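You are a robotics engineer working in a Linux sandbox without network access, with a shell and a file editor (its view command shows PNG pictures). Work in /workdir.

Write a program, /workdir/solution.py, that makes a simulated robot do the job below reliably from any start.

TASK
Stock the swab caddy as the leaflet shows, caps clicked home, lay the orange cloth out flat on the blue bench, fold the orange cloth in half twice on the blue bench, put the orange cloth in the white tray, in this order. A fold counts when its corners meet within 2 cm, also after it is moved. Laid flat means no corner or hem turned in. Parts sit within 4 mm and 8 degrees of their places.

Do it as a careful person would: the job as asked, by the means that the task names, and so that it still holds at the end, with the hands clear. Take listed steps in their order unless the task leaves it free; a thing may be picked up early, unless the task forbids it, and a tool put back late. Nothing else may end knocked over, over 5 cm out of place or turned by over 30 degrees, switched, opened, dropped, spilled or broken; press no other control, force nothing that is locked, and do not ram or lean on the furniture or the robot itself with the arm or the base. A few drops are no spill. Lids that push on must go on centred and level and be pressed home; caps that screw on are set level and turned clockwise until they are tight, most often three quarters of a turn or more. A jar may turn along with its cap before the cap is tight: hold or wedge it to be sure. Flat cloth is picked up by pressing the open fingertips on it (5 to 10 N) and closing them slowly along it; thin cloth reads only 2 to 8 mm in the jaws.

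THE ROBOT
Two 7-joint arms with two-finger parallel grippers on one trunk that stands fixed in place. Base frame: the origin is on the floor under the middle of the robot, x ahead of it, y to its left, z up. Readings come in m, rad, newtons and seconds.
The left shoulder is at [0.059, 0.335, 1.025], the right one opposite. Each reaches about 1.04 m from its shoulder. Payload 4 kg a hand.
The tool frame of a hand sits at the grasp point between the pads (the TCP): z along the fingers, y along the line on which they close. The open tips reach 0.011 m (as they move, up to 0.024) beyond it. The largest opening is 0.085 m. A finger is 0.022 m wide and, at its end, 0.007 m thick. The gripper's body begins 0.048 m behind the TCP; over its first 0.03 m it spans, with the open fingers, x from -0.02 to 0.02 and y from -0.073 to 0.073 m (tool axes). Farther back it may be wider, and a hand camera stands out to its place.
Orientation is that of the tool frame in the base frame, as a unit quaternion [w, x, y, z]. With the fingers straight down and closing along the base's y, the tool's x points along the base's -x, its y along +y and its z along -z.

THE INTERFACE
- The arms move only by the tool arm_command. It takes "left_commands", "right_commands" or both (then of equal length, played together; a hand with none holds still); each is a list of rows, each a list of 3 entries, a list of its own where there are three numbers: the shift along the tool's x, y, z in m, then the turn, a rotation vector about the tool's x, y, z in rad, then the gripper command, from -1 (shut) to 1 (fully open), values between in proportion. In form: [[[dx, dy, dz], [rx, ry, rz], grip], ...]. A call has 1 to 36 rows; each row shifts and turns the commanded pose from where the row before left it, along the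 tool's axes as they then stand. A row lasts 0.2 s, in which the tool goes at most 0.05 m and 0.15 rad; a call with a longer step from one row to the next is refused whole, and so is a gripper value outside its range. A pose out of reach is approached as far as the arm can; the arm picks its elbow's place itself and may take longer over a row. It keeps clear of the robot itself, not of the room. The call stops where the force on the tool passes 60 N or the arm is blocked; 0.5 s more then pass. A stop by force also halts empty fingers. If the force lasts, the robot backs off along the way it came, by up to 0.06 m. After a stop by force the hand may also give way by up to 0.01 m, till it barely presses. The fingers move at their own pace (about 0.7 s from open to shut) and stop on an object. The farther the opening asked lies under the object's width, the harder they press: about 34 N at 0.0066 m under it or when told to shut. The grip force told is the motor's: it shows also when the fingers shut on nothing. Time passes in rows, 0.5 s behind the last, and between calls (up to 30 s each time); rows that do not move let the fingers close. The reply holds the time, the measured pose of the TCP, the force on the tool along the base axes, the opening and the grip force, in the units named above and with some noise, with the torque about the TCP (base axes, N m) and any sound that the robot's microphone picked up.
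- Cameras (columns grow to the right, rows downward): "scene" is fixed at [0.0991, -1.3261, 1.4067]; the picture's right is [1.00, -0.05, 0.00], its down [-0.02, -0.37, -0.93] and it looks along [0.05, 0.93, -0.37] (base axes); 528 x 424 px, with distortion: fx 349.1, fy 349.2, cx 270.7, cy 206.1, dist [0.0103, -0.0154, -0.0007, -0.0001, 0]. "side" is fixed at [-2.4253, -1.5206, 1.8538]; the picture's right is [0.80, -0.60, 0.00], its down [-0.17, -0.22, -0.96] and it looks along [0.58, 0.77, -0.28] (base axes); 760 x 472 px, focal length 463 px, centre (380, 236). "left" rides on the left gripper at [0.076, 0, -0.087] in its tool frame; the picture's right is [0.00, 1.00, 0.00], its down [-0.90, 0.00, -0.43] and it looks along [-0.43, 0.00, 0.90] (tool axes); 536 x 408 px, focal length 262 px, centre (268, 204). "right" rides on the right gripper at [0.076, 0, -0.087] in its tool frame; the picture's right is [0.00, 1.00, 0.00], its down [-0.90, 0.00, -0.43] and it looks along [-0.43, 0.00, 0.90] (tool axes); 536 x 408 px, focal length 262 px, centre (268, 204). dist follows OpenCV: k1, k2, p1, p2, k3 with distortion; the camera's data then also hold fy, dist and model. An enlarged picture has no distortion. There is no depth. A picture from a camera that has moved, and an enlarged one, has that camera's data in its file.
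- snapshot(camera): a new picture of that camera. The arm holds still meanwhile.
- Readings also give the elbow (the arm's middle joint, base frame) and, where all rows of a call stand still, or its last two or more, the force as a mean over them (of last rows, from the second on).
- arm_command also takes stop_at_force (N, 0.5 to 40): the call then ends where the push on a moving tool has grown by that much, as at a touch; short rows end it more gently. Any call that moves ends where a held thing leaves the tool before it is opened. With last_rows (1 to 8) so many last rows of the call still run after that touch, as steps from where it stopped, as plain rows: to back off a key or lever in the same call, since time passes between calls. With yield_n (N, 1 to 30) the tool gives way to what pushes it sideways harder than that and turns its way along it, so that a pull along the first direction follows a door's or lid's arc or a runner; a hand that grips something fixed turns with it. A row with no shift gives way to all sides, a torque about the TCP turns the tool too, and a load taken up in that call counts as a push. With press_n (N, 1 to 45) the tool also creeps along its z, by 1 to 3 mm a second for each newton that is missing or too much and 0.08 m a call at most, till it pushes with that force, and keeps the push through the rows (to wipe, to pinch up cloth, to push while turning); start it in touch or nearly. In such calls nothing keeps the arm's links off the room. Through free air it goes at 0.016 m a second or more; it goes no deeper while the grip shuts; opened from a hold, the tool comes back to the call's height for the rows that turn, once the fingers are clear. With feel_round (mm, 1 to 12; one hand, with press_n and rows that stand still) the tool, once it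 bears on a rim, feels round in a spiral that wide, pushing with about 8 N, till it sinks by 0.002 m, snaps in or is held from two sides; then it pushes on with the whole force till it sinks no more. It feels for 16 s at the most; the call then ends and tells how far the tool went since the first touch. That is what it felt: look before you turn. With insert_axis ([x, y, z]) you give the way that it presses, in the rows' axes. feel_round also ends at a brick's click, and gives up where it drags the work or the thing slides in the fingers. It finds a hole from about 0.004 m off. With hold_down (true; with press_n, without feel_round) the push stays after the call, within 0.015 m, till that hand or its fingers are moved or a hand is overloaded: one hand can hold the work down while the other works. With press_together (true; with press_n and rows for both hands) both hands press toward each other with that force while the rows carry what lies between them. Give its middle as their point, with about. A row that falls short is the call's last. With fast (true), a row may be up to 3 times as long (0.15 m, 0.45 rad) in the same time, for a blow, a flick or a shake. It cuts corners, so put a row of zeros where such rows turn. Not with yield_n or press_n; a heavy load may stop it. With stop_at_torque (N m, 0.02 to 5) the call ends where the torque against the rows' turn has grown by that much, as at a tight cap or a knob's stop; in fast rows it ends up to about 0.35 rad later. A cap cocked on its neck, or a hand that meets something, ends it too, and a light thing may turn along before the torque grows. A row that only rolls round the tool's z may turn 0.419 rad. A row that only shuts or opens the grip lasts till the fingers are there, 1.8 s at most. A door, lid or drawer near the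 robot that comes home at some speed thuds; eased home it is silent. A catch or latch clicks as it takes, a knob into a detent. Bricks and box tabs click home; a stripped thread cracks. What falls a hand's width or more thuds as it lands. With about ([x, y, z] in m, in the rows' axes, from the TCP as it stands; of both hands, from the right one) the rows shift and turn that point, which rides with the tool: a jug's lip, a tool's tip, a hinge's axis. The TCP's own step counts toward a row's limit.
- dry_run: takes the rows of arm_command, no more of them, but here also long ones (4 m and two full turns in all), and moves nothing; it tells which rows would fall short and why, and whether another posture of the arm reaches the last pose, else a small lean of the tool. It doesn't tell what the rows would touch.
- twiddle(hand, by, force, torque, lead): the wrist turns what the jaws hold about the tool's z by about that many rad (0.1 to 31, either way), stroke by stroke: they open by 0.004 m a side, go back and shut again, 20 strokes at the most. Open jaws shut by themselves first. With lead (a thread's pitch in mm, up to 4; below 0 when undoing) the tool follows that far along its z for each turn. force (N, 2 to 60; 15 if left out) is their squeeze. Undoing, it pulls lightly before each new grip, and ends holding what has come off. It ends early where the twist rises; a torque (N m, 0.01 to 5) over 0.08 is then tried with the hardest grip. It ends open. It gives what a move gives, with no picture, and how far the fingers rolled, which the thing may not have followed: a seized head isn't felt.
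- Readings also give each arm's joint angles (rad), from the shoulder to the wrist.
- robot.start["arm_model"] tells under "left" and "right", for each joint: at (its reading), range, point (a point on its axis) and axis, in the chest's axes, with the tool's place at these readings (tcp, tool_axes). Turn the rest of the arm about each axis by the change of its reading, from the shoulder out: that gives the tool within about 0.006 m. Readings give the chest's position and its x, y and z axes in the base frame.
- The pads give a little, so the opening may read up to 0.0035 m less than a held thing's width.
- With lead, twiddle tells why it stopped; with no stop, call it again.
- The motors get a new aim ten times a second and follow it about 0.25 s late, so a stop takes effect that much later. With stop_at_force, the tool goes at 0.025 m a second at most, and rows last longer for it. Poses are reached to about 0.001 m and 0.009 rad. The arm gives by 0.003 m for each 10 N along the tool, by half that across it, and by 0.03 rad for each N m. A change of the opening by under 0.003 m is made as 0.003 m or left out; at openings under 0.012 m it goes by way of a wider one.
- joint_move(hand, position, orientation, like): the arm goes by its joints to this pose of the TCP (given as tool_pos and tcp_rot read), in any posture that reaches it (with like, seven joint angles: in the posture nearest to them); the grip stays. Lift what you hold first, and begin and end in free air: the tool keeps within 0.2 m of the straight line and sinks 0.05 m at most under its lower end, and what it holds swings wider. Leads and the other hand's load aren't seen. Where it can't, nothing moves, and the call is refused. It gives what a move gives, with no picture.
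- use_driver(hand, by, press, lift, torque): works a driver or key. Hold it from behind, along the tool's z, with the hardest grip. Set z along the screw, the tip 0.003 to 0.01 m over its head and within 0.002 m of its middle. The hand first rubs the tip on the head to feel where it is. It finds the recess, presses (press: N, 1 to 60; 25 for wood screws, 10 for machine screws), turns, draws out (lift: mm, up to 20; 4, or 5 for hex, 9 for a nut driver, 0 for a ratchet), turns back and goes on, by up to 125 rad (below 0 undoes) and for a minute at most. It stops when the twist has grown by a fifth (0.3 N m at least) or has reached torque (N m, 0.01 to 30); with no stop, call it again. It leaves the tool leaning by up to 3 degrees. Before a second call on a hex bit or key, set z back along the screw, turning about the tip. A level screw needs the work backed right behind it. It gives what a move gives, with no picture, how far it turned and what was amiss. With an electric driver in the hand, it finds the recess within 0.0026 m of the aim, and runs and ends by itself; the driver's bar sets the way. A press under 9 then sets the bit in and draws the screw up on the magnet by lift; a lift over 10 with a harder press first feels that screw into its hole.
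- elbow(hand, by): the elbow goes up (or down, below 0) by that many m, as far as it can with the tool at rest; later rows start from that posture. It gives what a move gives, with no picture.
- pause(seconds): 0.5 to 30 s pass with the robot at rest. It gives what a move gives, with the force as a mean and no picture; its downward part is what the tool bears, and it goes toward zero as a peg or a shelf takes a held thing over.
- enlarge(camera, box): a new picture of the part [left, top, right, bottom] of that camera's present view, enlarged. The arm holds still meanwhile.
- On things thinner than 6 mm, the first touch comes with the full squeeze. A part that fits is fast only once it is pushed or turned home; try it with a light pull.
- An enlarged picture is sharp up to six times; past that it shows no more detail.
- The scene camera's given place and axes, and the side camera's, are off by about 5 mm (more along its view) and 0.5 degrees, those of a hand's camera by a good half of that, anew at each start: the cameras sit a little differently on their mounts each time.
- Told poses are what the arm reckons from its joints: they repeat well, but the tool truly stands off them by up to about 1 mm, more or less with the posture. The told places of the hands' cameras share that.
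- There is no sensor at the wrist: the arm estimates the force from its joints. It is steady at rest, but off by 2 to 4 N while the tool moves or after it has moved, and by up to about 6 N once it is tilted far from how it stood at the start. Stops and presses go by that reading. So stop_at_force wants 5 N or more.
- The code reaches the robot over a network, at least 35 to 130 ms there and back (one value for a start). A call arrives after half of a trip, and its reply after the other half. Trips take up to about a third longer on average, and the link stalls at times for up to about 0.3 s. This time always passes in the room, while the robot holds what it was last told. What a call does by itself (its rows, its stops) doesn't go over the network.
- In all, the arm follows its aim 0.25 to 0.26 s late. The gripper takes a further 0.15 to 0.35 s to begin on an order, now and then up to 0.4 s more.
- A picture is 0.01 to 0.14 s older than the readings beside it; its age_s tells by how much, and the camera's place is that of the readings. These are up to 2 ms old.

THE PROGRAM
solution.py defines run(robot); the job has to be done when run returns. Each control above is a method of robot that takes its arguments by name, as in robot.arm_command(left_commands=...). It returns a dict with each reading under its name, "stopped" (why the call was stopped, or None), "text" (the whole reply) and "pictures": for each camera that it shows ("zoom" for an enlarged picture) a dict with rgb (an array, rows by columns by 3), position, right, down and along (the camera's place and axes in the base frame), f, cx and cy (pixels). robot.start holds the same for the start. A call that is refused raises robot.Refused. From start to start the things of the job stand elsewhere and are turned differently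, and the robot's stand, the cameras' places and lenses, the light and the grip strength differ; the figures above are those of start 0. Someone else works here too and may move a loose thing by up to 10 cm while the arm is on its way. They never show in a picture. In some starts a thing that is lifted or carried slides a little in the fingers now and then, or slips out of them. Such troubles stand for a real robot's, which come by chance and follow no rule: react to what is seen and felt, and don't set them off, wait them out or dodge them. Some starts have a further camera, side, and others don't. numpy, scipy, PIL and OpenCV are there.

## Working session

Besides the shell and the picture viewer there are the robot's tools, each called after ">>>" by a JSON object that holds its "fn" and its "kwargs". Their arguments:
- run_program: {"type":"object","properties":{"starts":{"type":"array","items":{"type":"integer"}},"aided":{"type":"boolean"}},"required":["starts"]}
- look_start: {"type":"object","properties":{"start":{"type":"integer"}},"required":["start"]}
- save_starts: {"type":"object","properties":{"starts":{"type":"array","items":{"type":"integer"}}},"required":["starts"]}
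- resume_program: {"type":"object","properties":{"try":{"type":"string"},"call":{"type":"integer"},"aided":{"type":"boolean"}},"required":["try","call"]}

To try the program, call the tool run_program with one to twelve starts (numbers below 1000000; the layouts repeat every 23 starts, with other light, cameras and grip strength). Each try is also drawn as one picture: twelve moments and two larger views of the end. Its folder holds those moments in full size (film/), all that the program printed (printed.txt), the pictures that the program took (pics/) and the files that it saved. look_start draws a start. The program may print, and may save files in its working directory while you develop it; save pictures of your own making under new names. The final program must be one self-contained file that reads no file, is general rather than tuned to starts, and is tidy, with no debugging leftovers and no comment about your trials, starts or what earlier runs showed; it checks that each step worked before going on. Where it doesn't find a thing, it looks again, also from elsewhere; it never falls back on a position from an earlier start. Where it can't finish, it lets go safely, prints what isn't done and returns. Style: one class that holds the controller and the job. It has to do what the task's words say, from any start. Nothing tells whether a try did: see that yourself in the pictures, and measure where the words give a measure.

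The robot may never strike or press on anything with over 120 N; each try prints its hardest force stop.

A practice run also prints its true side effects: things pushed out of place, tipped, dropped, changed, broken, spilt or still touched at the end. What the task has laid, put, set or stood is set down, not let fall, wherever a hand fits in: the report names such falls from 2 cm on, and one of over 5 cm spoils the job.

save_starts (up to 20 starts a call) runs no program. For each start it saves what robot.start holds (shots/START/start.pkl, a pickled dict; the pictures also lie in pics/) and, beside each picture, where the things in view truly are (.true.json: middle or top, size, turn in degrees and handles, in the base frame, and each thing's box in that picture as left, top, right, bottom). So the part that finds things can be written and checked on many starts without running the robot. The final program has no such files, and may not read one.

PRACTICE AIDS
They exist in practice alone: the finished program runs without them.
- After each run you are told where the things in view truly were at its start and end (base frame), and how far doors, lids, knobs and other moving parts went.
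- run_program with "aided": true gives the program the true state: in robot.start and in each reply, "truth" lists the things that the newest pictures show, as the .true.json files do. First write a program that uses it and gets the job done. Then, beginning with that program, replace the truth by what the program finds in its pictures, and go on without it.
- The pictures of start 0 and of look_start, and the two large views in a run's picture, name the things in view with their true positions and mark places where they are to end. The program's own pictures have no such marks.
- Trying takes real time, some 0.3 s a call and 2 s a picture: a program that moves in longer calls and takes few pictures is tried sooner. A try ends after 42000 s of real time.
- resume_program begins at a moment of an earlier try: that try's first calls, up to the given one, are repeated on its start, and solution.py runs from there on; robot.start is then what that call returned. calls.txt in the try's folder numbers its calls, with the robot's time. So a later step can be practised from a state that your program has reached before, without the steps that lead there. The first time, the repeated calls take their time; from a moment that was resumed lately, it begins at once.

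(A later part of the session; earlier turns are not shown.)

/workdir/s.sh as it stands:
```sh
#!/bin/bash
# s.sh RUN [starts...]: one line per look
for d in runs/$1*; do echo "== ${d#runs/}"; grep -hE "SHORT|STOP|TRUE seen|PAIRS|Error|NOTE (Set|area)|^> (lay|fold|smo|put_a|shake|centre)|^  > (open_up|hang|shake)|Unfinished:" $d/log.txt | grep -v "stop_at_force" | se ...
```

>>> {"fn": "run_program", "kwargs": {"starts": [1,15,5,2,3,6,10,4,12,0,7,8], "aided": true}}

```text
start 1: the program ran to its end; ended at 729 s after 378 calls; force stops 0; side effects: none; picture: runs/069_start1/film.png
truly, at the start (base frame, m): alcohol spray middle [0.685, 0.375, 0.799], turned -90.0 degrees; swab tube middle [0.6, 0.375, 0.785], turned -90.0 degrees; swab tube middle [0.6, 0.325, 0.785], turned -90.0 degrees; inspection torch middle [0.685, 0.25, 0.79], turned -90.0 degrees; die brush middle [0.689, 0.19, 0.754], turned -90.0 degrees; test strip vial middle [0.733, 0.33, 0.776], turned -90.0 degrees; spray cap middle [0.685, 0.312, 0.762], turned -90.0 degrees; test swab middle [0.6, 0.257, 0.786], turned -90.0 degrees; test swab middle [0.603, 0.204, 0.786], turned -90.0 degrees; orange cloth middle [0.745, -0.082, 0.76], its own corners [[0.823, -0.037, 0.741], [0.801, -0.12, 0.741], [0.777, -0.111, 0.785], [0.708, 0.019, 0.741]], 24% lying open; blue bench top [0.81, 0.05, 0.74], turned -90.0 degrees; white tray top [0.743, -0.4, 0.744], turned -65.0 degrees; caddy board middle [0.71, 0.29, 0.769], turned -90.0 degrees; swab caddy middle [0.81, 0.29, 0.765], turned -90.0 degrees; cloth tray middle [0.743, -0.4, 0.752], turned -65.0 degrees
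truly, at the end (base frame, m): alcohol spray middle [0.685, 0.375, 0.799], turned -90.0 degrees; inspection torch middle [0.685, 0.25, 0.79], turned -90.0 degrees; die brush middle [0.689, 0.19, 0.754], turned -90.0 degrees; test strip vial middle [0.733, 0.33, 0.776], turned -90.0 degrees; spray cap middle [0.685, 0.312, 0.762], turned -90.0 degrees; orange cloth middle [0.741, -0.406, 0.748], its own corners [[0.691, -0.492, 0.745], [0.689, -0.486, 0.747], [0.693, -0.49, 0.747], [0.7, -0.492, 0.75]], 26% lying open; blue bench top [0.81, 0.05, 0.74], turned -90.0 degrees; white tray top [0.739, -0.398, 0.744], turned -65.0 degrees; caddy board middle [0.71, 0.29, 0.769], turned -90.0 degrees; cloth tray middle [0.739, -0.398, 0.752], turned -65.0 degrees; swab caddy middle [0.81, 0.29, 0.765], turned -90.0 degrees
truly, parts that move: pink mailer front wall turns from 90 (shut) to 0 (open) degrees: 0 at the start, 0 to 0 on the way, 0 at the end

start 15: the program ran to its end; ended at 632 s after 333 calls; force stops 0; side effects: none; picture: runs/069_start15/film.png
truly, at the start (base frame, m): alcohol spray middle [0.685, 0.375, 0.799], turned -90.0 degrees; swab tube middle [0.6, 0.375, 0.785], turned -90.0 degrees; swab tube middle [0.6, 0.325, 0.785], turned -90.0 degrees; inspection torch middle [0.685, 0.25, 0.79], turned -90.0 degrees; die brush middle [0.689, 0.19, 0.754], turned -90.0 degrees; test strip vial middle [0.733, 0.33, 0.776], turned -90.0 degrees; spray cap middle [0.685, 0.312, 0.762], turned -90.0 degrees; test swab middle [0.6, 0.257, 0.786], turned -90.0 degrees; test swab middle [0.603, 0.204, 0.786], turned -90.0 degrees; orange cloth middle [0.745, -0.082, 0.76], its own corners [[0.823, -0.037, 0.741], [0.801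, -0.12, 0.741], [0.777, -0.111, 0.785], [0.708, 0.019, 0.741]], 24% lying open; blue bench top [0.81, 0.05, 0.74], turned -90.0 degrees; white tray top [0.76, -0.388, 0.744], turned -104.0 degrees; cloth tray middle [0.76, -0.388, 0.752], turned -104.0 degrees
truly, at the end (base frame, m): alcohol spray middle [0.685, 0.375, 0.799], turned -90.0 degrees; swab tube middle [0.6, 0.375, 0.785], turned -90.0 degrees; swab tube middle [0.6, 0.325, 0.785], turned -90.0 degrees; inspection torch middle [0.685, 0.25, 0.79], turned -90.0 degrees; die brush middle [0.689, 0.19, 0.754], turned -90.0 degrees; test strip vial middle [0.733, 0.33, 0.776], turned -90.0 degrees; spray cap middle [0.685, 0.312, 0.762], turned -90.0 degrees; test swab middle [0.6, 0.257, 0.786], turned -90.0 degrees; orange cloth middle [0.759, -0.383, 0.753], its own corners [[0.71, -0.351, 0.745], [0.674, -0.385, 0.745], [0.669, -0.423, 0.745], [0.669, -0.425, 0.747]], 25% lying open; blue bench top [0.81, 0.05, 0.74], turned -90.0 degrees; white tray top [0.76, -0.388, 0.744], turned -104.0 degrees; caddy board middle [0.71, 0.29, 0.769], turned -90.0 degrees; cloth tray middle [0.76, -0.388, 0.752], turned -104.0 degrees; swab caddy middle [0.81, 0.29, 0.765], turned -90.0 degrees
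truly, parts that move: pink mailer right outer wall turns from 90 (shut) to 0 (open) degrees: -0 at the start, -0 to -0 on the way, -0 at the end; pink mailer left outer wall turns from 90 (shut) to 0 (open) degrees: -0 at the start, -0 to -0 on the way, -0 at the end; pink mailer left inner wall turns from 90 (shut) to 0 (open) degrees: 0 at the start, 0 to 0 on the way, 0 at the end; sanitiser spray trigger turns from 0 (shut) to 20 (open) degrees: -0 at the start, -0 to -0 on the way, -0 at the end

start 5: the program ran to its end; ended at 601 s after 335 calls; force stops 0; side effects: none; picture: runs/069_start5/film.png
truly, at the start (base frame, m): alcohol spray middle [0.685, 0.375, 0.799], turned -90.0 degrees; swab tube middle [0.6, 0.375, 0.785], turned -90.0 degrees; swab tube middle [0.6, 0.325, 0.785], turned -90.0 degrees; inspection torch middle [0.685, 0.25, 0.79], turned -90.0 degrees; die brush middle [0.689, 0.19, 0.754], turned -90.0 degrees; test strip vial middle [0.733, 0.33, 0.776], turned -90.0 degrees; spray cap middle [0.685, 0.312, 0.762], turned -90.0 degrees; test swab middle [0.6, 0.257, 0.786], turned -90.0 degrees; test swab middle [0.603, 0.204, 0.786], turned -90.0 degrees; orange cloth middle [0.745, -0.082, 0.76], its own corners [[0.823, -0.037, 0.741], [0.801, -0.12, 0.741], [0.777, -0.111, 0.785], [0.708, 0.019, 0.741]], 24% lying open; blue bench top [0.81, 0.05, 0.74], turned -90.0 degrees; white tray top [0.718, -0.308, 0.744], turned -70.0 degrees; caddy board middle [0.71, 0.29, 0.769], turned -90.0 degrees; cloth tray middle [0.718, -0.308, 0.752], turned -70.0 degrees; swab caddy middle [0.81, 0.29, 0.765], turned -90.0 degrees
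truly, at the end (base frame, m): alcohol spray middle [0.685, 0.375, 0.799], turned -90.0 degrees; swab tube middle [0.6, 0.375, 0.785], turned -90.0 degrees; swab tube middle [0.6, 0.325, 0.785], turned -90.0 degrees; inspection torch middle [0.685, 0.25, 0.79], turned -90.0 degrees; die brush middle [0.689, 0.19, 0.754], turned -90.0 degrees; test strip vial middle [0.733, 0.33, 0.776], turned -90.0 degrees; spray cap middle [0.685, 0.312, 0.762], turned -90.0 degrees; test swab middle [0.6, 0.257, 0.786], turned -90.0 degrees; test swab middle [0.603, 0.204, 0.786], turned -90.0 degrees; orange cloth middle [0.721, -0.313, 0.748], its own corners [[0.662, -0.393, 0.745], [0.667, -0.392, 0.747], [0.664, -0.386, 0.747], [0.672, -0.392, 0.751]], 26% lying open; blue bench top [0.81, 0.05, 0.74], turned -90.0 degrees; white tray top [0.718, -0.308, 0.744], turned -70.0 degrees; caddy board middle [0.71, 0.29, 0.769], turned -90.0 degrees; cloth tray middle [0.718, -0.308, 0.752], turned -70.0 degrees; swab caddy middle [0.81, 0.29, 0.765], turned -90.0 degrees
truly, parts that move: pink mailer right front ear turns from 90 (shut) to 0 (open) degrees: -0 at the start, -0 to -0 on the way, -0 at the end; pink mailer front wall turns from 90 (shut) to 0 (open) degrees: 0 at the start, 0 to 0 on the way, 0 at the end

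start 2: the program ran to its end; ended at 1656 s after 812 calls; force stops 0; side effects: none; picture: runs/069_start2/film.png
truly, at the start (base frame, m): alcohol spray middle [0.685, 0.375, 0.799], turned -90.0 degrees; swab tube middle [0.6, 0.375, 0.785], turned -90.0 degrees; swab tube middle [0.6, 0.325, 0.785], turned -90.0 degrees; inspection torch middle [0.685, 0.25, 0.79], turned -90.0 degrees; die brush middle [0.689, 0.19, 0.754], turned -90.0 degrees; test strip vial middle [0.733, 0.33, 0.776], turned -90.0 degrees; spray cap middle [0.685, 0.312, 0.762], turned -90.0 degrees; test swab middle [0.6, 0.257, 0.786], turned -90.0 degrees; test swab middle [0.603, 0.204, 0.786], turned -90.0 degrees; orange cloth middle [0.745, -0.082, 0.76], its own corners [[0.823, -0.037, 0.741], [0.801, -0.12, 0.741], [0.777, -0.111, 0.785], [0.708, 0.019, 0.741]], 24% lying open; blue bench top [0.81, 0.05, 0.74], turned -90.0 degrees; white tray top [0.707, -0.367, 0.744], turned -63.0 degrees; caddy board middle [0.71, 0.29, 0.769], turned -90.0 degrees; cloth tray middle [0.707, -0.367, 0.752], turned -63.0 degrees; swab caddy middle [0.81, 0.29, 0.765], turned -90.0 degrees
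truly, at the end (base frame, m): alcohol spray middle [0.685, 0.375, 0.799], turned -90.0 degrees; swab tube middle [0.6, 0.325, 0.785], turned -90.0 degrees; inspection torch middle [0.685, 0.25, 0.79], turned -90.0 degrees; die brush middle [0.689, 0.19, 0.754], turned -90.0 degrees; test strip vial middle [0.733, 0.33, 0.776], turned -90.0 degrees; spray cap middle [0.685, 0.312, 0.762], turned -90.0 degrees; orange cloth middle [0.738, -0.027, 0.743], its own corners [[0.651, -0.042, 0.747], [0.538, -0.044, 0.746], [0.748, 0.154, 0.741], [0.909, -0.017, 0.744]], 73% lying open; blue bench top [0.81, 0.05, 0.74], turned -90.0 degrees; white tray top [0.707, -0.367, 0.744], turned -63.0 degrees; swab caddy middle [0.81, 0.29, 0.765], turned -90.0 degrees; caddy board middle [0.71, 0.29, 0.769], turned -90.0 degrees; pink mailer right outer wall middle [0.785, 0.014, 0.501], turned to -0.0 degrees (shut 90.0, open 0.0); pink mailer back wall middle [0.871, 0.137, 0.501], turned to -0.0 degrees (shut 90.0, open 0.0); cloth tray middle [0.707, -0.367, 0.752], turned -63.0 degrees; pink mailer lid middle [0.955, 0.137, 0.501], turned to -0.0 degrees (shut 90.0, open 0.0); cleanroom wipe middle [1.258, -0.193, 0.881], its own corners [[1.345, -0.099, 0.881], [1.168, -0.105, 0.883], [1.173, -0.283, 0.881], [1.35, -0.276, 0.881]], 100% lying open
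truly, parts that move: pink mailer right outer wall turns from 90 (shut) to 0 (open) degrees: -0 at the start, -0 to -0 on the way, -0 at the end; pink mailer back wall turns from 90 (shut) to 0 (open) degrees: -0 at the start, -0 to -0 on the way, -0 at the end; pink mailer lid turns from 90 (shut) to 0 (open) degrees: -0 at the start, -0 to -0 on the way, -0 at the end; pink mailer left outer wall turns from 90 (shut) to 0 (open) degrees: -0 at the start, -0 to -0 on the way, -0 at the end; pink mailer left inner wall turns from 90 (shut) to 0 (open) degrees: 0 at the start, 0 to 0 on the way, 0 at the end; pink mailer tuck flap turns from 90 (shut) to 0 (open) degrees: -0 at the start, -0 to -0 on the way, -0 at the end

start 3: the program ran to its end; ended at 1018 s after 526 calls; force stops 0; side effects: none; picture: runs/069_start3/film.png
truly, at the start (base frame, m): alcohol spray middle [0.685, 0.375, 0.799], turned -90.0 degrees; inspection torch middle [0.685, 0.25, 0.79], turned -90.0 degrees; die brush middle [0.689, 0.19, 0.754], turned -90.0 degrees; test strip vial middle [0.733, 0.33, 0.776], turned -90.0 degrees; test swab middle [0.6, 0.257, 0.786], turned -90.0 degrees; test swab middle [0.603, 0.204, 0.786], turned -90.0 degrees; orange cloth middle [0.745, -0.082, 0.76], its own corners [[0.823, -0.037, 0.741], [0.801, -0.12, 0.741], [0.777, -0.111, 0.785], [0.708, 0.019, 0.741]], 24% lying open; blue bench top [0.81, 0.05, 0.74], turned -90.0 degrees; white tray top [0.7, -0.371, 0.744], turned -95.0 degrees; cloth tray middle [0.7, -0.371, 0.752], turned -95.0 degrees
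truly, at the end (base frame, m): alcohol spray middle [0.685, 0.375, 0.799], turned -90.0 degrees; swab tube middle [0.6, 0.375, 0.785], turned -90.0 degrees; inspection torch middle [0.685, 0.25, 0.79], turned -90.0 degrees; die brush middle [0.689, 0.19, 0.754], turned -90.0 degrees; orange cloth middle [0.697, -0.379, 0.753], its own corners [[0.623, -0.432, 0.745], [0.628, -0.437, 0.75], [0.623, -0.429, 0.75], [0.624, -0.434, 0.746]], 23% lying open; blue bench top [0.81, 0.05, 0.74], turned -90.0 degrees; white tray top [0.7, -0.371, 0.744], turned -95.0 degrees; caddy board middle [0.71, 0.29, 0.769], turned -90.0 degrees; cloth tray middle [0.7, -0.371, 0.752], turned -95.0 degrees; swab caddy middle [0.81, 0.29, 0.765], turned -90.0 degrees
truly, parts that move: pink mailer right outer wall turns from 90 (shut) to 0 (open) degrees: -0 at the start, -0 to -0 on the way, -0 at the end; pink mailer front wall turns from 90 (shut) to 0 (open) degrees: 0 at the start, 0 to 0 on the way, 0 at the end; pink mailer right lid wing turns from 90 (shut) to 0 (open) degrees: 0 at the start, 0 to 0 on the way, 0 at the end; pink mailer lid turns from 90 (shut) to 0 (open) degrees: -0 at the start, -0 to -0 on the way, -0 at the end; pink mailer left lid wing turns from 90 (shut) to 0 (open) degrees: 0 at the start, 0 to 0 on the way, 0 at the end; pink mailer tuck flap turns from 90 (shut) to 0 (open) degrees: -0 at the start, -0 to -0 on the way, -0 at the end

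start 6: the program ran to its end; ended at 1140 s after 614 calls; force stops 0; side effects: none; picture: runs/069_start6/film.png
truly, at the start (base frame, m): alcohol spray middle [0.685, 0.375, 0.799], turned -90.0 degrees; swab tube middle [0.6, 0.375, 0.785], turned -90.0 degrees; swab tube middle [0.6, 0.325, 0.785], turned -90.0 degrees; inspection torch middle [0.685, 0.25, 0.79], turned -90.0 degrees; die brush middle [0.689, 0.19, 0.754], turned -90.0 degrees; test strip vial middle [0.733, 0.33, 0.776], turned -90.0 degrees; spray cap middle [0.685, 0.312, 0.762], turned -90.0 degrees; test swab middle [0.6, 0.257, 0.786], turned -90.0 degrees; test swab middle [0.603, 0.204, 0.786], turned -90.0 degrees; orange cloth middle [0.745, -0.082, 0.76], its own corners [[0.823, -0.037, 0.741], [0.801, -0.12, 0.741], [0.777, -0.111, 0.785], [0.708, 0.019, 0.741]], 24% lying open; blue bench top [0.81, 0.05, 0.74], turned -90.0 degrees; white tray top [0.724, -0.369, 0.744], turned -74.0 degrees; caddy board middle [0.71, 0.29, 0.769], turned -90.0 degrees; swab caddy middle [0.81, 0.29, 0.765], turned -90.0 degrees
truly, at the end (base frame, m): alcohol spray middle [0.685, 0.375, 0.799], turned -90.0 degrees; swab tube middle [0.6, 0.375, 0.785], turned -90.0 degrees; swab tube middle [0.6, 0.325, 0.785], turned -90.0 degrees; inspection torch middle [0.685, 0.25, 0.79], turned -90.0 degrees; die brush middle [0.689, 0.19, 0.754], turned -90.0 degrees; spray cap middle [0.685, 0.312, 0.762], turned -90.0 degrees; orange cloth middle [0.716, -0.378, 0.748], its own corners [[0.659, -0.45, 0.75], [0.659, -0.453, 0.748], [0.66, -0.457, 0.747], [0.655, -0.459, 0.745]], 26% lying open; blue bench top [0.81, 0.05, 0.74], turned -90.0 degrees; white tray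 top [0.724, -0.369, 0.744], turned -74.0 degrees; caddy board middle [0.71, 0.29, 0.769], turned -90.0 degrees; cloth tray middle [0.724, -0.369, 0.752], turned -74.0 degrees; swab caddy middle [0.81, 0.29, 0.765], turned -90.0 degrees
truly, parts that move: pink mailer right front ear turns from 90 (shut) to 0 (open) degrees: -0 at the start, -0 to -0 on the way, -0 at the end; pink mailer front wall turns from 90 (shut) to 0 (open) degrees: 0 at the start, 0 to 0 on the way, 0 at the end; pink mailer back wall turns from 90 (shut) to 0 (open) degrees: -0 at the start, -0 to -0 on the way, -0 at the end; pink mailer lid turns from 90 (shut) to 0 (open) degrees: -0 at the start, -0 to -0 on the way, -0 at the end; pink mailer left front ear turns from 90 (shut) to 0 (open) degrees: -0 at the start, -0 to -0 on the way, -0 at the end

start 10: the program ran to its end; ended at 1068 s after 573 calls; force stops 0; side effects: none; picture: runs/069_start10/film.png
truly, at the start (base frame, m): alcohol spray middle [0.685, 0.375, 0.799], turned -90.0 degrees; swab tube middle [0.6, 0.375, 0.785], turned -90.0 degrees; swab tube middle [0.6, 0.325, 0.785], turned -90.0 degrees; inspection torch middle [0.685, 0.25, 0.79], turned -90.0 degrees; die brush middle [0.689, 0.19, 0.754], turned -90.0 degrees; test strip vial middle [0.733, 0.33, 0.776], turned -90.0 degrees; spray cap middle [0.685, 0.312, 0.762], turned -90.0 degrees; test swab middle [0.6, 0.257, 0.786], turned -90.0 degrees; test swab middle [0.603, 0.204, 0.786], turned -90.0 degrees; orange cloth middle [0.745, -0.082, 0.76], its own corners [[0.823, -0.037, 0.741], [0.801, -0.12, 0.741], [0.777, -0.111, 0.785], [0.708, 0.019, 0.741]], 24% lying open; blue bench top [0.81, 0.05, 0.74], turned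 -90.0 degrees; white tray top [0.675, -0.37, 0.744], turned -81.0 degrees; caddy board middle [0.71, 0.29, 0.769], turned -90.0 degrees; swab caddy middle [0.81, 0.29, 0.765], turned -90.0 degrees
truly, at the end (base frame, m): alcohol spray middle [0.685, 0.375, 0.799], turned -90.0 degrees; swab tube middle [0.6, 0.375, 0.785], turned -90.0 degrees; swab tube middle [0.6, 0.325, 0.785], turned -90.0 degrees; inspection torch middle [0.685, 0.25, 0.79], turned -90.0 degrees; die brush middle [0.689, 0.19, 0.754], turned -90.0 degrees; test strip vial middle [0.733, 0.33, 0.776], turned -90.0 degrees; spray cap middle [0.685, 0.312, 0.762], turned -90.0 degrees; test swab middle [0.6, 0.257, 0.786], turned -90.0 degrees; test swab middle [0.603, 0.204, 0.786], turned -90.0 degrees; orange cloth middle [0.673, -0.38, 0.748], its own corners [[0.605, -0.445, 0.747], [0.6, -0.448, 0.746], [0.609, -0.449, 0.749], [0.602, -0.443, 0.748]], 27% lying open; blue bench top [0.81, 0.05, 0.74], turned -90.0 degrees; white tray top [0.675, -0.37, 0.744], turned -81.0 degrees; cloth tray middle [0.675, -0.37, 0.752], turned -81.0 degrees; caddy board middle [0.71, 0.29, 0.769], turned -90.0 degrees; swab caddy middle [0.81, 0.29, 0.765], turned -90.0 degrees
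truly, parts that move: pink mailer right front ear turns from 90 (shut) to 0 (open) degrees: -0 at the start, -0 to -0 on the way, -0 at the end; pink mailer front wall turns from 90 (shut) to 0 (open) degrees: 0 at the start, 0 to 0 on the way, 0 at the end

start 4: the program ran to its end; ended at 1375 s after 726 calls; force stops 0; side effects: none; picture: runs/069_start4/film.png
truly, at the start (base frame, m): alcohol spray middle [0.685, 0.375, 0.799], turned -90.0 degrees; swab tube middle [0.6, 0.375, 0.785], turned -90.0 degrees; swab tube middle [0.6, 0.325, 0.785], turned -90.0 degrees; inspection torch middle [0.685, 0.25, 0.79], turned -90.0 degrees; die brush middle [0.689, 0.19, 0.754], turned -90.0 degrees; test strip vial middle [0.733, 0.33, 0.776], turned -90.0 degrees; spray cap middle [0.685, 0.312, 0.762], turned -90.0 degrees; test swab middle [0.6, 0.257, 0.786], turned -90.0 degrees; test swab middle [0.603, 0.204, 0.786], turned -90.0 degrees; orange cloth middle [0.745, -0.082, 0.76], its own corners [[0.823, -0.037, 0.741], [0.801, -0.12, 0.741], [0.777, -0.111, 0.785], [0.708, 0.019, 0.741]], 24% lying open; blue bench top [0.81, 0.05, 0.74], turned -90.0 degrees; white tray top [0.777, -0.335, 0.744], turned -87.0 degrees; caddy board middle [0.71, 0.29, 0.769], turned -90.0 degrees; swab caddy middle [0.81, 0.29, 0.765], turned -90.0 degrees; cloth tray middle [0.777, -0.335, 0.752], turned -87.0 degrees
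truly, at the end (base frame, m): alcohol spray middle [0.685, 0.375, 0.799], turned -90.0 degrees; swab tube middle [0.6, 0.375, 0.785], turned -90.0 degrees; swab tube middle [0.6, 0.325, 0.785], turned -90.0 degrees; inspection torch middle [0.685, 0.25, 0.79], turned -90.0 degrees; die brush middle [0.689, 0.19, 0.754], turned -90.0 degrees; test strip vial middle [0.733, 0.33, 0.776], turned -90.0 degrees; spray cap middle [0.685, 0.312, 0.762], turned -90.0 degrees; orange cloth middle [0.774, -0.348, 0.749], its own corners [[0.71, -0.415, 0.752], [0.706, -0.42, 0.751], [0.71, -0.421, 0.751], [0.707, -0.416, 0.75]], 26% lying open; blue bench top [0.81, 0.05, 0.74], turned -90.0 degrees; white tray top [0.777, -0.335, 0.744], turned -87.0 degrees; caddy board middle [0.71, 0.29, 0.769], turned -90.0 degrees; cloth tray middle [0.777, -0.335, 0.752], turned -87.0 degrees; swab caddy middle [0.81, 0.29, 0.765], turned -90.0 degrees
truly, parts that move: pink mailer right outer wall turns from 90 (shut) to 0 (open) degrees: -0 at the start, -0 to -0 on the way, -0 at the end; pink mailer lid turns from 90 (shut) to 0 (open) degrees: -0 at the start, -0 to -0 on the way, -0 at the end; pink mailer left outer wall turns from 90 (shut) to 0 (open) degrees: -0 at the start, -0 to -0 on the way, -0 at the end; pink mailer left inner wall turns from 90 (shut) to 0 (open) degrees: 0 at the start, 0 to 0 on the way, 0 at the end

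start 12: the program ran to its end; ended at 1559 s after 779 calls; force stops 0; side effects: none; picture: runs/069_start12/film.png
truly, at the start (base frame, m): alcohol spray middle [0.685, 0.375, 0.799], turned -90.0 degrees; swab tube middle [0.6, 0.375, 0.785], turned -90.0 degrees; swab tube middle [0.6, 0.325, 0.785], turned -90.0 degrees; inspection torch middle [0.685, 0.25, 0.79], turned -90.0 degrees; die brush middle [0.689, 0.19, 0.754], turned -90.0 degrees; test strip vial middle [0.733, 0.33, 0.776], turned -90.0 degrees; spray cap middle [0.685, 0.312, 0.762], turned -90.0 degrees; test swab middle [0.6, 0.257, 0.786], turned -90.0 degrees; test swab middle [0.603, 0.204, 0.786], turned -90.0 degrees; orange cloth middle [0.745, -0.082, 0.76], its own corners [[0.823, -0.037, 0.741], [0.801, -0.12, 0.741], [0.777, -0.111, 0.785], [0.708, 0.019, 0.741]], 24% lying open; blue bench top [0.81, 0.05, 0.74], turned -90.0 degrees; white tray top [0.697, -0.402, 0.744], turned -66.0 degrees; caddy board middle [0.71, 0.29, 0.769], turned -90.0 degrees; cloth tray middle [0.697, -0.402, 0.752], turned -66.0 degrees; swab caddy middle [0.81, 0.29, 0.765], turned -90.0 degrees
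truly, at the end (base frame, m): alcohol spray middle [0.685, 0.375, 0.799], turned -90.0 degrees; swab tube middle [0.6, 0.375, 0.785], turned -90.0 degrees; swab tube middle [0.6, 0.325, 0.785], turned -90.0 degrees; inspection torch middle [0.685, 0.25, 0.79], turned -90.0 degrees; die brush middle [0.689, 0.19, 0.754], turned -90.0 degrees; test strip vial middle [0.733, 0.33, 0.776], turned -90.0 degrees; spray cap middle [0.685, 0.312, 0.762], turned -90.0 degrees; test swab middle [0.6, 0.257, 0.786], turned -90.0 degrees; test swab middle [0.603, 0.204, 0.786], turned -90.0 degrees; orange cloth middle [0.708, -0.028, 0.745], its own corners [[0.519, -0.014, 0.744], [0.65, -0.057, 0.742], [0.926, -0.018, 0.744], [0.642, -0.053, 0.743]], 53% lying open; blue bench top [0.81, 0.05, 0.74], turned -90.0 degrees; white tray top [0.697, -0.402, 0.744], turned -66.0 degrees; caddy board middle [0.71, 0.29, 0.769], turned -90.0 degrees; cloth tray middle [0.697, -0.402, 0.752], turned -66.0 degrees; pink mailer front wall middle [0.7, 0.137, 0.501], turned to 0.0 degrees (shut 90.0, open 0.0); swab caddy middle [0.81, 0.29, 0.765], turned -90.0 degrees
truly, parts that move: pink mailer front wall turns from 90 (shut) to 0 (open) degrees: 0 at the start, 0 to 0 on the way, 0 at the end

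start 0: the program ran to its end; ended at 731 s after 515 calls; force stops 0; side effects: none; picture: runs/069_start0/film.png
truly, at the start (base frame, m): alcohol spray middle [0.685, 0.375, 0.799], turned -90.0 degrees; swab tube middle [0.6, 0.375, 0.785], turned -90.0 degrees; swab tube middle [0.6, 0.325, 0.785], turned -90.0 degrees; inspection torch middle [0.685, 0.25, 0.79], turned -90.0 degrees; die brush middle [0.689, 0.19, 0.754], turned -90.0 degrees; test strip vial middle [0.733, 0.33, 0.776], turned -90.0 degrees; spray cap middle [0.685, 0.312, 0.762], turned -90.0 degrees; test swab middle [0.599, 0.258, 0.786], turned -90.0 degrees; test swab middle [0.602, 0.204, 0.786], turned -90.0 degrees; orange cloth middle [0.745, -0.081, 0.76], its own corners [[0.823, -0.037, 0.741], [0.801, -0.12, 0.741], [0.777, -0.109, 0.786], [0.709, 0.019, 0.741]], 24% lying open; blue bench top [0.81, 0.05, 0.74], turned -90.0 degrees; white tray top [0.756, -0.316, 0.744], turned -116.0 degrees; caddy board middle [0.71, 0.29, 0.769], turned -90.0 degrees; swab caddy middle [0.81, 0.29, 0.765], turned -90.0 degrees
truly, at the end (base frame, m): alcohol spray middle [0.806, 0.356, 0.805], turned -89.0 degrees; swab tube middle [0.822, 0.304, 0.791], turned -89.0 degrees; swab tube middle [0.823, 0.258, 0.791], turned -89.0 degrees; inspection torch middle [0.63, 0.235, 0.76], turned 169.0 degrees; die brush middle [0.69, 0.186, 0.754], turned -89.0 degrees; test strip vial middle [0.723, 0.476, 0.768], turned -89.0 degrees; spray cap middle [0.806, 0.356, 0.847], turned -92.0 degrees; test swab middle [0.822, 0.304, 0.811], turned -134.0 degrees; test swab middle [0.823, 0.258, 0.811], turned -90.0 degrees; orange cloth middle [0.745, -0.081, 0.76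], its own corners [[0.823, -0.037, 0.741], [0.801, -0.12, 0.741], [0.777, -0.109, 0.786], [0.709, 0.019, 0.741]], 24% lying open; white tray top [0.756, -0.316, 0.744], turned -116.0 degrees; caddy board middle [0.709, 0.286, 0.769], turned -89.0 degrees; swab caddy middle [0.808, 0.288, 0.765], turned -88.0 degrees; cloth tray middle [0.756, -0.316, 0.752], turned -116.0 degrees; caddy leaflet middle [1.007, 0.407, 0.873], turned -89.0 degrees; pink mailer left outer wall middle [0.785, 0.26, 0.501], turned to -0.0 degrees (shut 90.0, open 0.0)
truly, parts that move: pink mailer left inner wall turns from 90 (shut) to 0 (open) degrees: 0 at the start, 0 to 0 on the way, 0 at the end; pink mailer left outer wall turns from 90 (shut) to 0 (open) degrees: -0 at the start, -0 to -0 on the way, -0 at the end

start 7: the program ran to its end; ended at 482 s after 350 calls; force stops 0; side effects: none; picture: runs/069_start7/film.png
truly, at the start (base frame, m): alcohol spray middle [0.685, 0.375, 0.799], turned -90.0 degrees; swab tube middle [0.6, 0.375, 0.785], turned -90.0 degrees; swab tube middle [0.6, 0.325, 0.785], turned -90.0 degrees; inspection torch middle [0.685, 0.25, 0.79], turned -90.0 degrees; die brush middle [0.689, 0.19, 0.754], turned -90.0 degrees; test strip vial middle [0.733, 0.33, 0.776], turned -90.0 degrees; spray cap middle [0.685, 0.312, 0.762], turned -90.0 degrees; orange cloth middle [0.744, -0.082, 0.761], its own corners [[0.823, -0.037, 0.741], [0.801, -0.122, 0.741], [0.766, -0.117, 0.79], [0.71, 0.017, 0.744]], 22% lying open; blue bench top [0.81, 0.05, 0.74], turned -90.0 degrees; white tray top [0.764, -0.3, 0.744], turned -129.0 degrees; cloth tray middle [0.764, -0.3, 0.752], turned -129.0 degrees
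truly, at the end (base frame, m): alcohol spray middle [0.809, 0.357, 0.805], turned -91.0 degrees; swab tube middle [0.822, 0.305, 0.791], turned -91.0 degrees; swab tube middle [0.821, 0.259, 0.791], turned -92.0 degrees; inspection torch middle [0.82, 0.213, 0.796], turned -90.0 degrees; die brush middle [0.785, 0.237, 0.804], turned -91.0 degrees; test strip vial middle [0.786, 0.283, 0.782], turned -90.0 degrees; spray cap middle [0.809, 0.357, 0.847], turned -92.0 degrees; test swab middle [0.822, 0.305, 0.811], turned -96.0 degrees; test swab middle [0.821, 0.259, 0.811], turned -90.0 degrees; orange cloth middle [0.744, -0.082, 0.761], its own corners [[0.823, -0.037, 0.741], [0.801, -0.122, 0.741], [0.766, -0.117, 0.79], [0.71, 0.017, 0.744]], 22% lying open; blue bench top [0.81, 0.05, 0.74], turned -90.0 degrees; white tray top [0.764, -0.3, 0.744], turned -129.0 degrees; caddy board middle [0.71, 0.291, 0.769], turned -90.0 degrees; cloth tray middle [0.764, -0.3, 0.752], turned -129.0 degrees; swab caddy middle [0.808, 0.29, 0.765], turned -91.0 degrees

start 8: the program ran to its end; ended at 343 s after 279 calls; force stops 0; side effects: none; picture: runs/069_start8/film.png
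truly, at the start (base frame, m): alcohol spray middle [0.685, 0.375, 0.799], turned -90.0 degrees; swab tube middle [0.6, 0.375, 0.785], turned -90.0 degrees; swab tube middle [0.6, 0.325, 0.785], turned -90.0 degrees; inspection torch middle [0.685, 0.25, 0.79], turned -90.0 degrees; die brush middle [0.689, 0.19, 0.754], turned -90.0 degrees; test strip vial middle [0.733, 0.33, 0.776], turned -90.0 degrees; spray cap middle [0.685, 0.312, 0.762], turned -90.0 degrees; test swab middle [0.599, 0.258, 0.786], turned -90.0 degrees; test swab middle [0.602, 0.204, 0.786], turned -90.0 degrees; orange cloth middle [0.745, -0.081, 0.76], its own corners [[0.823, -0.037, 0.741], [0.801, -0.12, 0.741], [0.777, -0.111, 0.785], [0.708, 0.019, 0.741]], 24% lying open; blue bench top [0.81, 0.05, 0.74], turned -90.0 degrees; white tray top [0.74, -0.351, 0.744], turned -75.0 degrees
truly, at the end (base frame, m): alcohol spray middle [0.809, 0.357, 0.805], turned -89.0 degrees; swab tube middle [0.823, 0.305, 0.791], turned -89.0 degrees; swab tube middle [0.824, 0.259, 0.791], turned -94.0 degrees; inspection torch middle [0.782, 0.219, 0.824], turned -90.0 degrees; die brush middle [0.689, 0.188, 0.754], turned -90.0 degrees; test strip vial middle [0.732, 0.328, 0.776], turned -89.0 degrees; spray cap middle [0.809, 0.357, 0.847], turned -89.0 degrees; test swab middle [0.823, 0.305, 0.811], turned -90.0 degrees; test swab middle [0.824, 0.259, 0.811], turned -98.0 degrees; orange cloth middle [0.745, -0.081, 0.76], its own corners [[0.823, -0.037, 0.741], [0.801, -0.12, 0.741], [0.777, -0.111, 0.785], [0.708, 0.019, 0.741]], 24% lying open; blue bench top [0.81, 0.05, 0.74], turned -90.0 degrees; white tray top [0.74, -0.351, 0.744], turned -75.0 degrees; cloth tray middle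 [0.74, -0.351, 0.752], turned -75.0 degrees; caddy board middle [0.71, 0.288, 0.769], turned -89.0 degrees
truly, parts that move: pink mailer left inner wall turns from 90 (shut) to 0 (open) degrees: 0 at the start, 0 to 0 on the way, 0 at the end; pink mailer left front ear turns from 90 (shut) to 0 (open) degrees: -0 at the start, -0 to -0 on the way, -0 at the end; pink mailer left outer wall turns from 90 (shut) to 0 (open) degrees: -0 at the start, -0 to -0 on the way, -0 at the end; pink mailer front wall turns from 90 (shut) to 0 (open) degrees: 0 at the start, 0 to 0 on the way, 0 at the end
```

```bash
cd /workdir; for s in 1 15 5 2 12; do FULL=1 ./s.sh 069_start$s | sed -n '1,/^== 069_start1[0-9]/p' | grep -v "^$"; done 2>&1 | awk '/^==/{k=$2; n[k]++} n[k]==1' | sed 's/gaps \[[^]]*\]//' | cut -c1-200 | awk '/^==/{p=($2!="069_start10")} p'
```

```text
== 069_start1
[[823,-37,1],[801,-120,1],[777,-111,45],[708,19,1]] open 0.24 top 58  | [110 157 195 140]   | open_up 
[[761,49,1],[797,-102,2],[651,-77,5],[495,-48,0]] open 0.5 top 42  | [162 226 201 308]  
[[662,76,3],[545,-67,1],[691,-44,1],[922,-52,11]] open 0.65 top 22  | [252 175 276 322]  
[[548,24,3],[536,-163,1],[679,-49,1],[838,63,6]] open 0.7 top 27  | [259 279 185 302]   | hang
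[[823,-43,2],[862,-149,4],[564,-148,1],[554,13,4]] open 0.73 top 22  | [222 292 195 306]  
[[640,-141,2],[534,-181,1],[531,115,1],[692,127,3]] open 0.74 top 22  | [289 200 302 222]   | hang | #145 SHORT right (row 2: joint 4, 6 at its end (1 is at the shoulder); short by 0.004 m and 0.0 rad
[[618,-137,2],[515,-186,2],[490,108,-18],[642,137,3]] open 0.73 top 22  | [291 198 305 217]  
[[637,-139,2],[532,-178,2],[527,118,1],[687,131,3]] open 0.73 top 22  | [293 198 302 221]   | hang
[[561,-155,1],[855,-175,9],[877,119,3],[581,143,2]] open 1 top 9  | [293 290 291 295]   | fold  0 | hang
[[549,-167,3],[551,-167,1],[547,130,1],[547,130,2]] open 0.51 top 10  | [293 145 296 145]   | fold  1
[[830,-96,3],[830,-95,1],[533,-91,1],[534,-92,2]] open 0.5 top 7  | [143 295 144 295]   | hang
[[572,-114,1],[568,-107,3],[571,-113,3],[573,-114,6]] open 0.27 top 20  | PAIRS 8/8 2/4 1/5 7/7 1/2 9/9 | [146 148 149 149]   | put_away 
[[691,-492,5],[689,-486,7],[693,-490,7],[700,-492,10]] open 0.26 top 23  | PAIRS 6/7 7/8 9/10 6/6 3/3 13/13 | [148 147 152 149]  
== 069_start15
[[823,-37,1],[801,-120,1],[777,-111,45],[708,19,1]] open 0.24 top 58  | [113 156 192 140]   | open_up 
[[768,48,1],[800,-97,2],[655,-69,5],[497,-37,1]] open 0.49 top 43  | [161 223 198 308]  
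[[663,42,3],[557,-59,1],[703,-48,1],[939,-44,11]] open 0.63 top 22  | [222 179 280 323]  
[[565,-7,3],[537,-153,1],[694,-52,1],[845,76,6]] open 0.69 top 28  | [231 271 197 306]   | hang
[[800,124,1],[886,-132,1],[588,-130,1],[569,0,20]] open 0.69 top 29  | [161 297 262 290]  
[[812,-68,1],[548,-167,1],[542,127,1],[670,149,20]] open 0.69 top 27  | [296 279 269 171]   | hang
[[585,-168,1],[882,-170,1],[884,125,1],[587,130,2]] open 0.99 top 4  | [292 292 290 292]   | fold  0 | hang
[[573,-167,2],[574,-170,1],[572,128,1],[573,129,4]] open 0.52 top 11  | [294 146 293 143]   | fold  1
[[834,-103,2],[836,-102,1],[539,-96,1],[538,-95,4]] open 0.51 top 9  | [143 293 145 295]   | hang
[[584,-115,1],[582,-112,2],[562,-106,1],[560,-106,4]] open 0.27 top 15  | PAIRS 4/4 2/4 26/26 21/21 24/24 23/23 | [154 153 147 145]   | put_away 
[[710,-351,5],[674,-385,5],[669,-423,5],[669,-425,7]] open 0.25 top 27  | PAIRS 50/50 2/3 85/85 38/38 83/83 40/40 | [142 142 156 154]  
== 069_start5
[[823,-37,1],[801,-120,1],[777,-111,45],[708,19,1]] open 0.24 top 58  | [112 158 199 143]   | open_up 
[[769,48,1],[795,-91,2],[647,-58,5],[496,-19,-1]] open 0.49 top 42  | [165 235 193 306]  
[[661,69,3],[554,-38,1],[701,-27,1],[934,-24,9]] open 0.63 top 22  | [229 178 290 329]  
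[[560,1,3],[539,-150,1],[692,-33,1],[840,86,5]] open 0.68 top 27  | [245 295 178 310]   | hang
[[821,161,1],[868,-115,3],[570,-115,1],[547,55,1]] open 0.79 top 23  | [180 302 286 292]  
[[823,-109,1],[536,-166,1],[532,128,1],[699,155,1]] open 0.8 top 20  | [299 299 298 174]   | hang
[[566,-147,1],[862,-150,2],[862,146,6],[567,151,2]] open 1 top 6  | [297 296 292 296]   | fold  0 | hang
[[556,-146,2],[555,-139,1],[574,158,1],[558,152,3]] open 0.51 top 16  | [299 147 304 150]   | fold  1
[[843,-69,2],[837,-71,1],[540,-57,1],[546,-70,3]] open 0.51 top 16  | [152 301 145 301]   | hang
[[564,-64,1],[565,-63,3],[562,-57,3],[568,-64,7]] open 0.27 top 19  | PAIRS 1/2 9/10 4/7 7/7 7/8 3/5 | [153 152 150 146]   | put_away 
[[662,-393,5],[667,-392,7],[664,-386,7],[672,-392,11]] open 0.26 top 23  | PAIRS 5/5 10/11 10/12 7/7 7/8 5/6 | [150 150 154 152]  
== 069_start2
[[823,-37,1],[801,-120,1],[777,-111,45],[708,19,1]] open 0.24 top 58  | [112 159 197 142]   | open_up 
[[765,46,1],[797,-100,2],[654,-74,5],[497,-47,0]] open 0.5 top 41  | [164 226 202 313]  
[[663,76,4],[548,-71,1],[694,-48,1],[926,-50,12]] open 0.66 top 21  | [254 175 277 322]  
[[548,27,4],[537,-163,1],[682,-52,1],[839,62,7]] open 0.71 top 27  | [260 258 202 310]   | hang
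[[848,139,1],[865,-147,1],[568,-152,1],[555,109,1]] open 0.92 top 15  | [260 299 286 294]  
[[832,-153,1],[537,-172,1],[539,123,1],[787,138,1]] open 0.93 top 16  | [294 298 294 251]   | hang
[[563,-157,1],[860,-177,3],[878,118,3],[582,141,2]] open 1 top 4  | [296 298 295 294]   | fold  0 | hang | Setback made to slip
[[922,-22,4],[630,-68,1],[515,-69,4],[652,-19,1]] open 0.39 top 20  | [163 466 101 274]   | shake_out 
[[561,-37,9],[685,69,1],[961,-14,9],[717,28,1]] open 0.44 top 22  | [170 333 113 324]   | open_up 
[[482,-6,1],[628,99,1],[886,-34,10],[654,53,1]] open 0.44 top 18  | [173 424 199 290]  
[[943,-27,4],[666,34,1],[526,2,6],[681,53,8]] open 0.41 top 16  | [170 345 117 340]   | shake_out 
[[581,48,19],[693,-69,11],[906,17,12],[673,10,6]] open 0.41 top 34  | [169 206 105 354]   | open_up 
[[487,-26,12],[640,-83,11],[799,82,12],[587,-20,5]] open 0.4 top 33  | [171 214 109 389]  
[[954,-23,3],[697,-126,3],[547,89,8],[695,-160,1]] open 0.57 top 16  | [319 312 174 281]   | open_up 
[[895,62,2],[712,-142,4],[481,-23,0],[725,-174,1]] open 0.57 top 11  | [ 93 313 312 552]  
[[525,-19,1],[667,-71,1],[941,-18,3],[673,-142,11]] open 0.49 top 22  | [161 277 188 396]   | shake_out 
[[888,-7,3],[711,-111,10],[546,75,3],[622,-117,11]] open 0.51 top 19  | [277 368 174 295]   | open_up 
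[[829,51,3],[710,-115,11],[483,-19,0],[630,-151,11]] open 0.51 top 19  | [314 271 363 151]  
[[527,12,1],[658,-50,1],[941,-28,7],[657,-75,1]] open 0.45 top 20  | [148 261 132 429]   | shake_out 
[[494,-1,-1],[629,-54,1],[907,-12,4],[630,-77,1]] open 0.47 top 21  | [144 268 134 437]   | open_up 
[[483,-32,-7],[624,-68,1],[896,4,4],[629,-78,1]] open 0.47 top 21  | [131 294 137 429]  
[[941,-30,12],[661,19,1],[525,-47,1],[665,-55,7]] open 0.47 top 21  | [ 233 1344 1867 379]   | shake_out 
[[573,5,10],[716,-128,1],[887,-61,3],[692,73,1]] open 0.49 top 29  | [220 271 165 284]   | open_up 
[[483,-21,4],[648,-132,1],[807,-42,3],[594,66,1]] open 0.49 top 27  | [227 272 173 283]  
[[943,-27,5],[665,-72,9],[526,-10,9],[660,-11,1]] open 0.49 top 16  | [174 181 269 405]   | shake_out 
[[587,29,2],[712,66,5],[868,1,19],[699,-77,3]] open 0.45 top 43  | [199 223 94 327]   | open_up 
[[482,-31,0],[590,42,6],[759,25,18],[621,-99,3]] open 0.45 top 42  | [202 227 91 336]  
[[947,-32,7],[658,-26,1],[539,17,1],[675,-66,4]] open 0.5 top 17  | [173 213 233 409]   | open_up 
[[899,12,7],[626,-39,1],[484,-22,-11],[640,-79,6]] open 0.53 top 16  | [177 318 138 402]  
[[524,-23,1],[664,29,12],[928,-14,24],[660,-57,1]] open 0.42 top 24  | [149 421 129 316]   | shake_out 
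[[509,-39,1],[639,23,12],[906,-7,23],[642,-62,1]] open 0.42 top 23  | [230 388 127 357]   | open_up 
[[481,-27,-7],[618,24,12],[884,-16,23],[617,-61,1]] open 0.42 top 23  | [162 446 126 332]  
[[962,-50,16],[692,5,1],[574,-40,23],[713,-71,11]] open 0.39 top 37  | [169 321 94 300]   | shake_out 
[[584,73,1],[724,-45,8],[919,37,19],[647,-41,6]] open 0.41 top 27  | [179 224 88 346]   | open_up 
[[481,-19,-3],[663,-40,9],[787,129,20],[596,-77,6]] open 0.43 top 25  | [184 234 85 371]  
[[962,-21,6],[711,-118,8],[561,84,7],[707,-158,2]] open 0.55 top 16  | [319 327 265 206]   | open_up 
[[888,66,5],[717,-139,8],[480,-31,3],[733,-176,2]] open 0.56 top 12  | [235 328 317 240]  
[[530,22,9],[671,-84,1],[943,-24,7],[656,-83,3]] open 0.48 top 18  | [166 196 220 450]   | shake_out  | <run_path>.Unfinished: the cloth is not folded in the tray
== 069_start12
[[823,-37,1],[801,-120,1],[777,-111,45],[708,19,1]] open 0.24 top 58  | [112 160 198 143]   | open_up 
[[768,47,1],[798,-106,2],[655,-77,5],[500,-48,0]] open 0.51 top 41  | [165 229 212 317]  
[[658,63,3],[544,-69,1],[691,-51,1],[923,-49,12]] open 0.65 top 22  | [246 178 289 331]  
[[551,9,3],[537,-167,1],[679,-56,1],[838,66,7]] open 0.7 top 27  | [256 286 186 309]   | hang
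[[779,-42,2],[864,-146,1],[566,-142,1],[558,18,3]] open 0.72 top 31  | [228 298 196 309]  
[[638,-90,2],[536,-176,1],[533,118,1],[692,131,3]] open 0.72 top 32  | [293 199 304 230]   | hang
[[565,-158,1],[862,-176,1],[877,121,3],[582,139,1]] open 1 top 4  | [299 299 299 298]   | fold  0 | hang
[[564,-176,2],[563,-174,1],[570,125,1],[564,121,3]] open 0.51 top 15  | [300 149 302 149]   | shake_out 
[[926,-69,9],[674,-28,1],[570,-39,2],[685,-2,3]] open 0.41 top 27  | [172 357 79 247]   | open_up 
[[842,-88,5],[590,-25,1],[482,-24,-3],[603,0,3]] open 0.41 top 28  | [198 396 53 269]  
[[523,-6,1],[652,1,4],[934,-27,36],[654,-15,15]] open 0.5 top 36  | [172 273 156 405]   | open_up 
[[482,-25,-5],[610,-8,4],[893,-11,35],[613,-26,16]] open 0.5 top 35  | [180 345 124 463]  
[[938,-28,5],[665,-60,3],[521,-32,4],[651,-29,1]] open 0.48 top 19  | [194 338 141 354]   | shake_out 
[[924,-26,5],[653,-60,3],[514,-38,1],[640,-29,1]] open 0.48 top 18  | [190 325 163 373]   | open_up 
[[897,-25,4],[628,-67,3],[481,-37,1],[614,-36,1]] open 0.49 top 18  | [200 389 111 355]  
[[537,-83,6],[670,-12,17],[951,-22,3],[695,-127,1]] open 0.48 top 20  | [183 244 197 321]   | shake_out 
[[535,-85,7],[658,-12,17],[937,-26,3],[682,-128,1]] open 0.48 top 20  | [178 211 228 351]   | open_up 
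[[478,-34,1],[625,-5,17],[895,-71,7],[630,-124,1]] open 0.47 top 20  | [190 128 367 373]  
[[954,-26,2],[693,114,1],[549,-138,4],[704,102,3]] open 0.53 top 11  | [205 427 218 128]   | open_up 
[[897,-106,2],[716,126,1],[482,-36,6],[721,110,3]] open 0.52 top 11  | [221 446 199 135]  
[[549,-142,4],[690,116,3],[951,-21,3],[695,98,1]] open 0.56 top 6  | [307 228 216 310]   | shake_out 
[[546,-144,4],[681,112,3],[938,-31,3],[685,93,1]] open 0.55 top 7  | [188 415 214 148]   | open_up 
[[478,-27,-2],[713,131,3],[889,-103,4],[709,112,1]] open 0.55 top 14  | [214 449 203 144]  
[[954,-29,2],[693,109,1],[550,-146,4],[702,94,3]] open 0.55 top 8  | [201 434 222 135]   | shake_out 
[[526,-23,4],[625,-21,5],[890,-43,39],[674,45,1]] open 0.35 top 39  | [166 348 113 333]   | open_up 
[[481,-7,3],[584,-1,3],[848,-37,38],[637,62,1]] open 0.34 top 40  | [163 347 125 319]  
[[950,-33,14],[662,-4,3],[551,72,1],[700,-152,1]] open 0.49 top 22  | [182 141 205 420]   | open_up 
[[886,62,12],[614,-37,3],[482,-23,-11],[715,-152,1]] open 0.49 top 21  | [194 123 229 459]  
[[565,108,1],[674,-71,1],[956,-30,10],[703,-126,3]] open 0.5 top 19  | [180 180 176 414]   | shake_out  | #614 STOP stopped in row 3 (right hand): the held thing left the tool; the comma 
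[[562,97,1],[683,-75,1],[954,-38,10],[703,-127,5]] open 0.5 top 20  | [179 189 167 410]   | open_up 
[[481,-22,-8],[681,-92,1],[881,84,10],[725,-136,1]] open 0.52 top 19  | [196 175 174 450]  
[[949,-19,12],[679,-118,1],[543,-32,9],[689,-102,1]] open 0.39 top 22  | [ 92 267 154 356]   | shake_out 
[[558,43,3],[643,-105,3],[909,2,1],[704,-72,2]] open 0.56 top 20  | [263 350 407 48]   | open_up 
[[482,-31,3],[620,-138,4],[827,56,1],[659,-83,2]] open 0.56 top 18  | [108 268 336 346]  
[[940,-20,7],[776,-83,1],[527,-13,1],[667,-30,1]] open 0.54 top 28  | [221 322 157 319]   | shake_out 
[[929,-18,3],[772,-81,3],[522,-15,2],[656,-30,1]] open 0.55 top 27  | [228 261 230 368]   | open_up 
[[898,-18,3],[744,-83,4],[485,-27,-6],[626,-32,1]] open 0.55 top 27  | [237 268 242 365]  
[[525,-14,12],[663,-54,2],[942,-25,5],[656,-51,3]] open 0.53 top 28  | [193 217 246 371]   | shake_out  | <run_path>.Unfinished: the cloth is not folded in the tray
```

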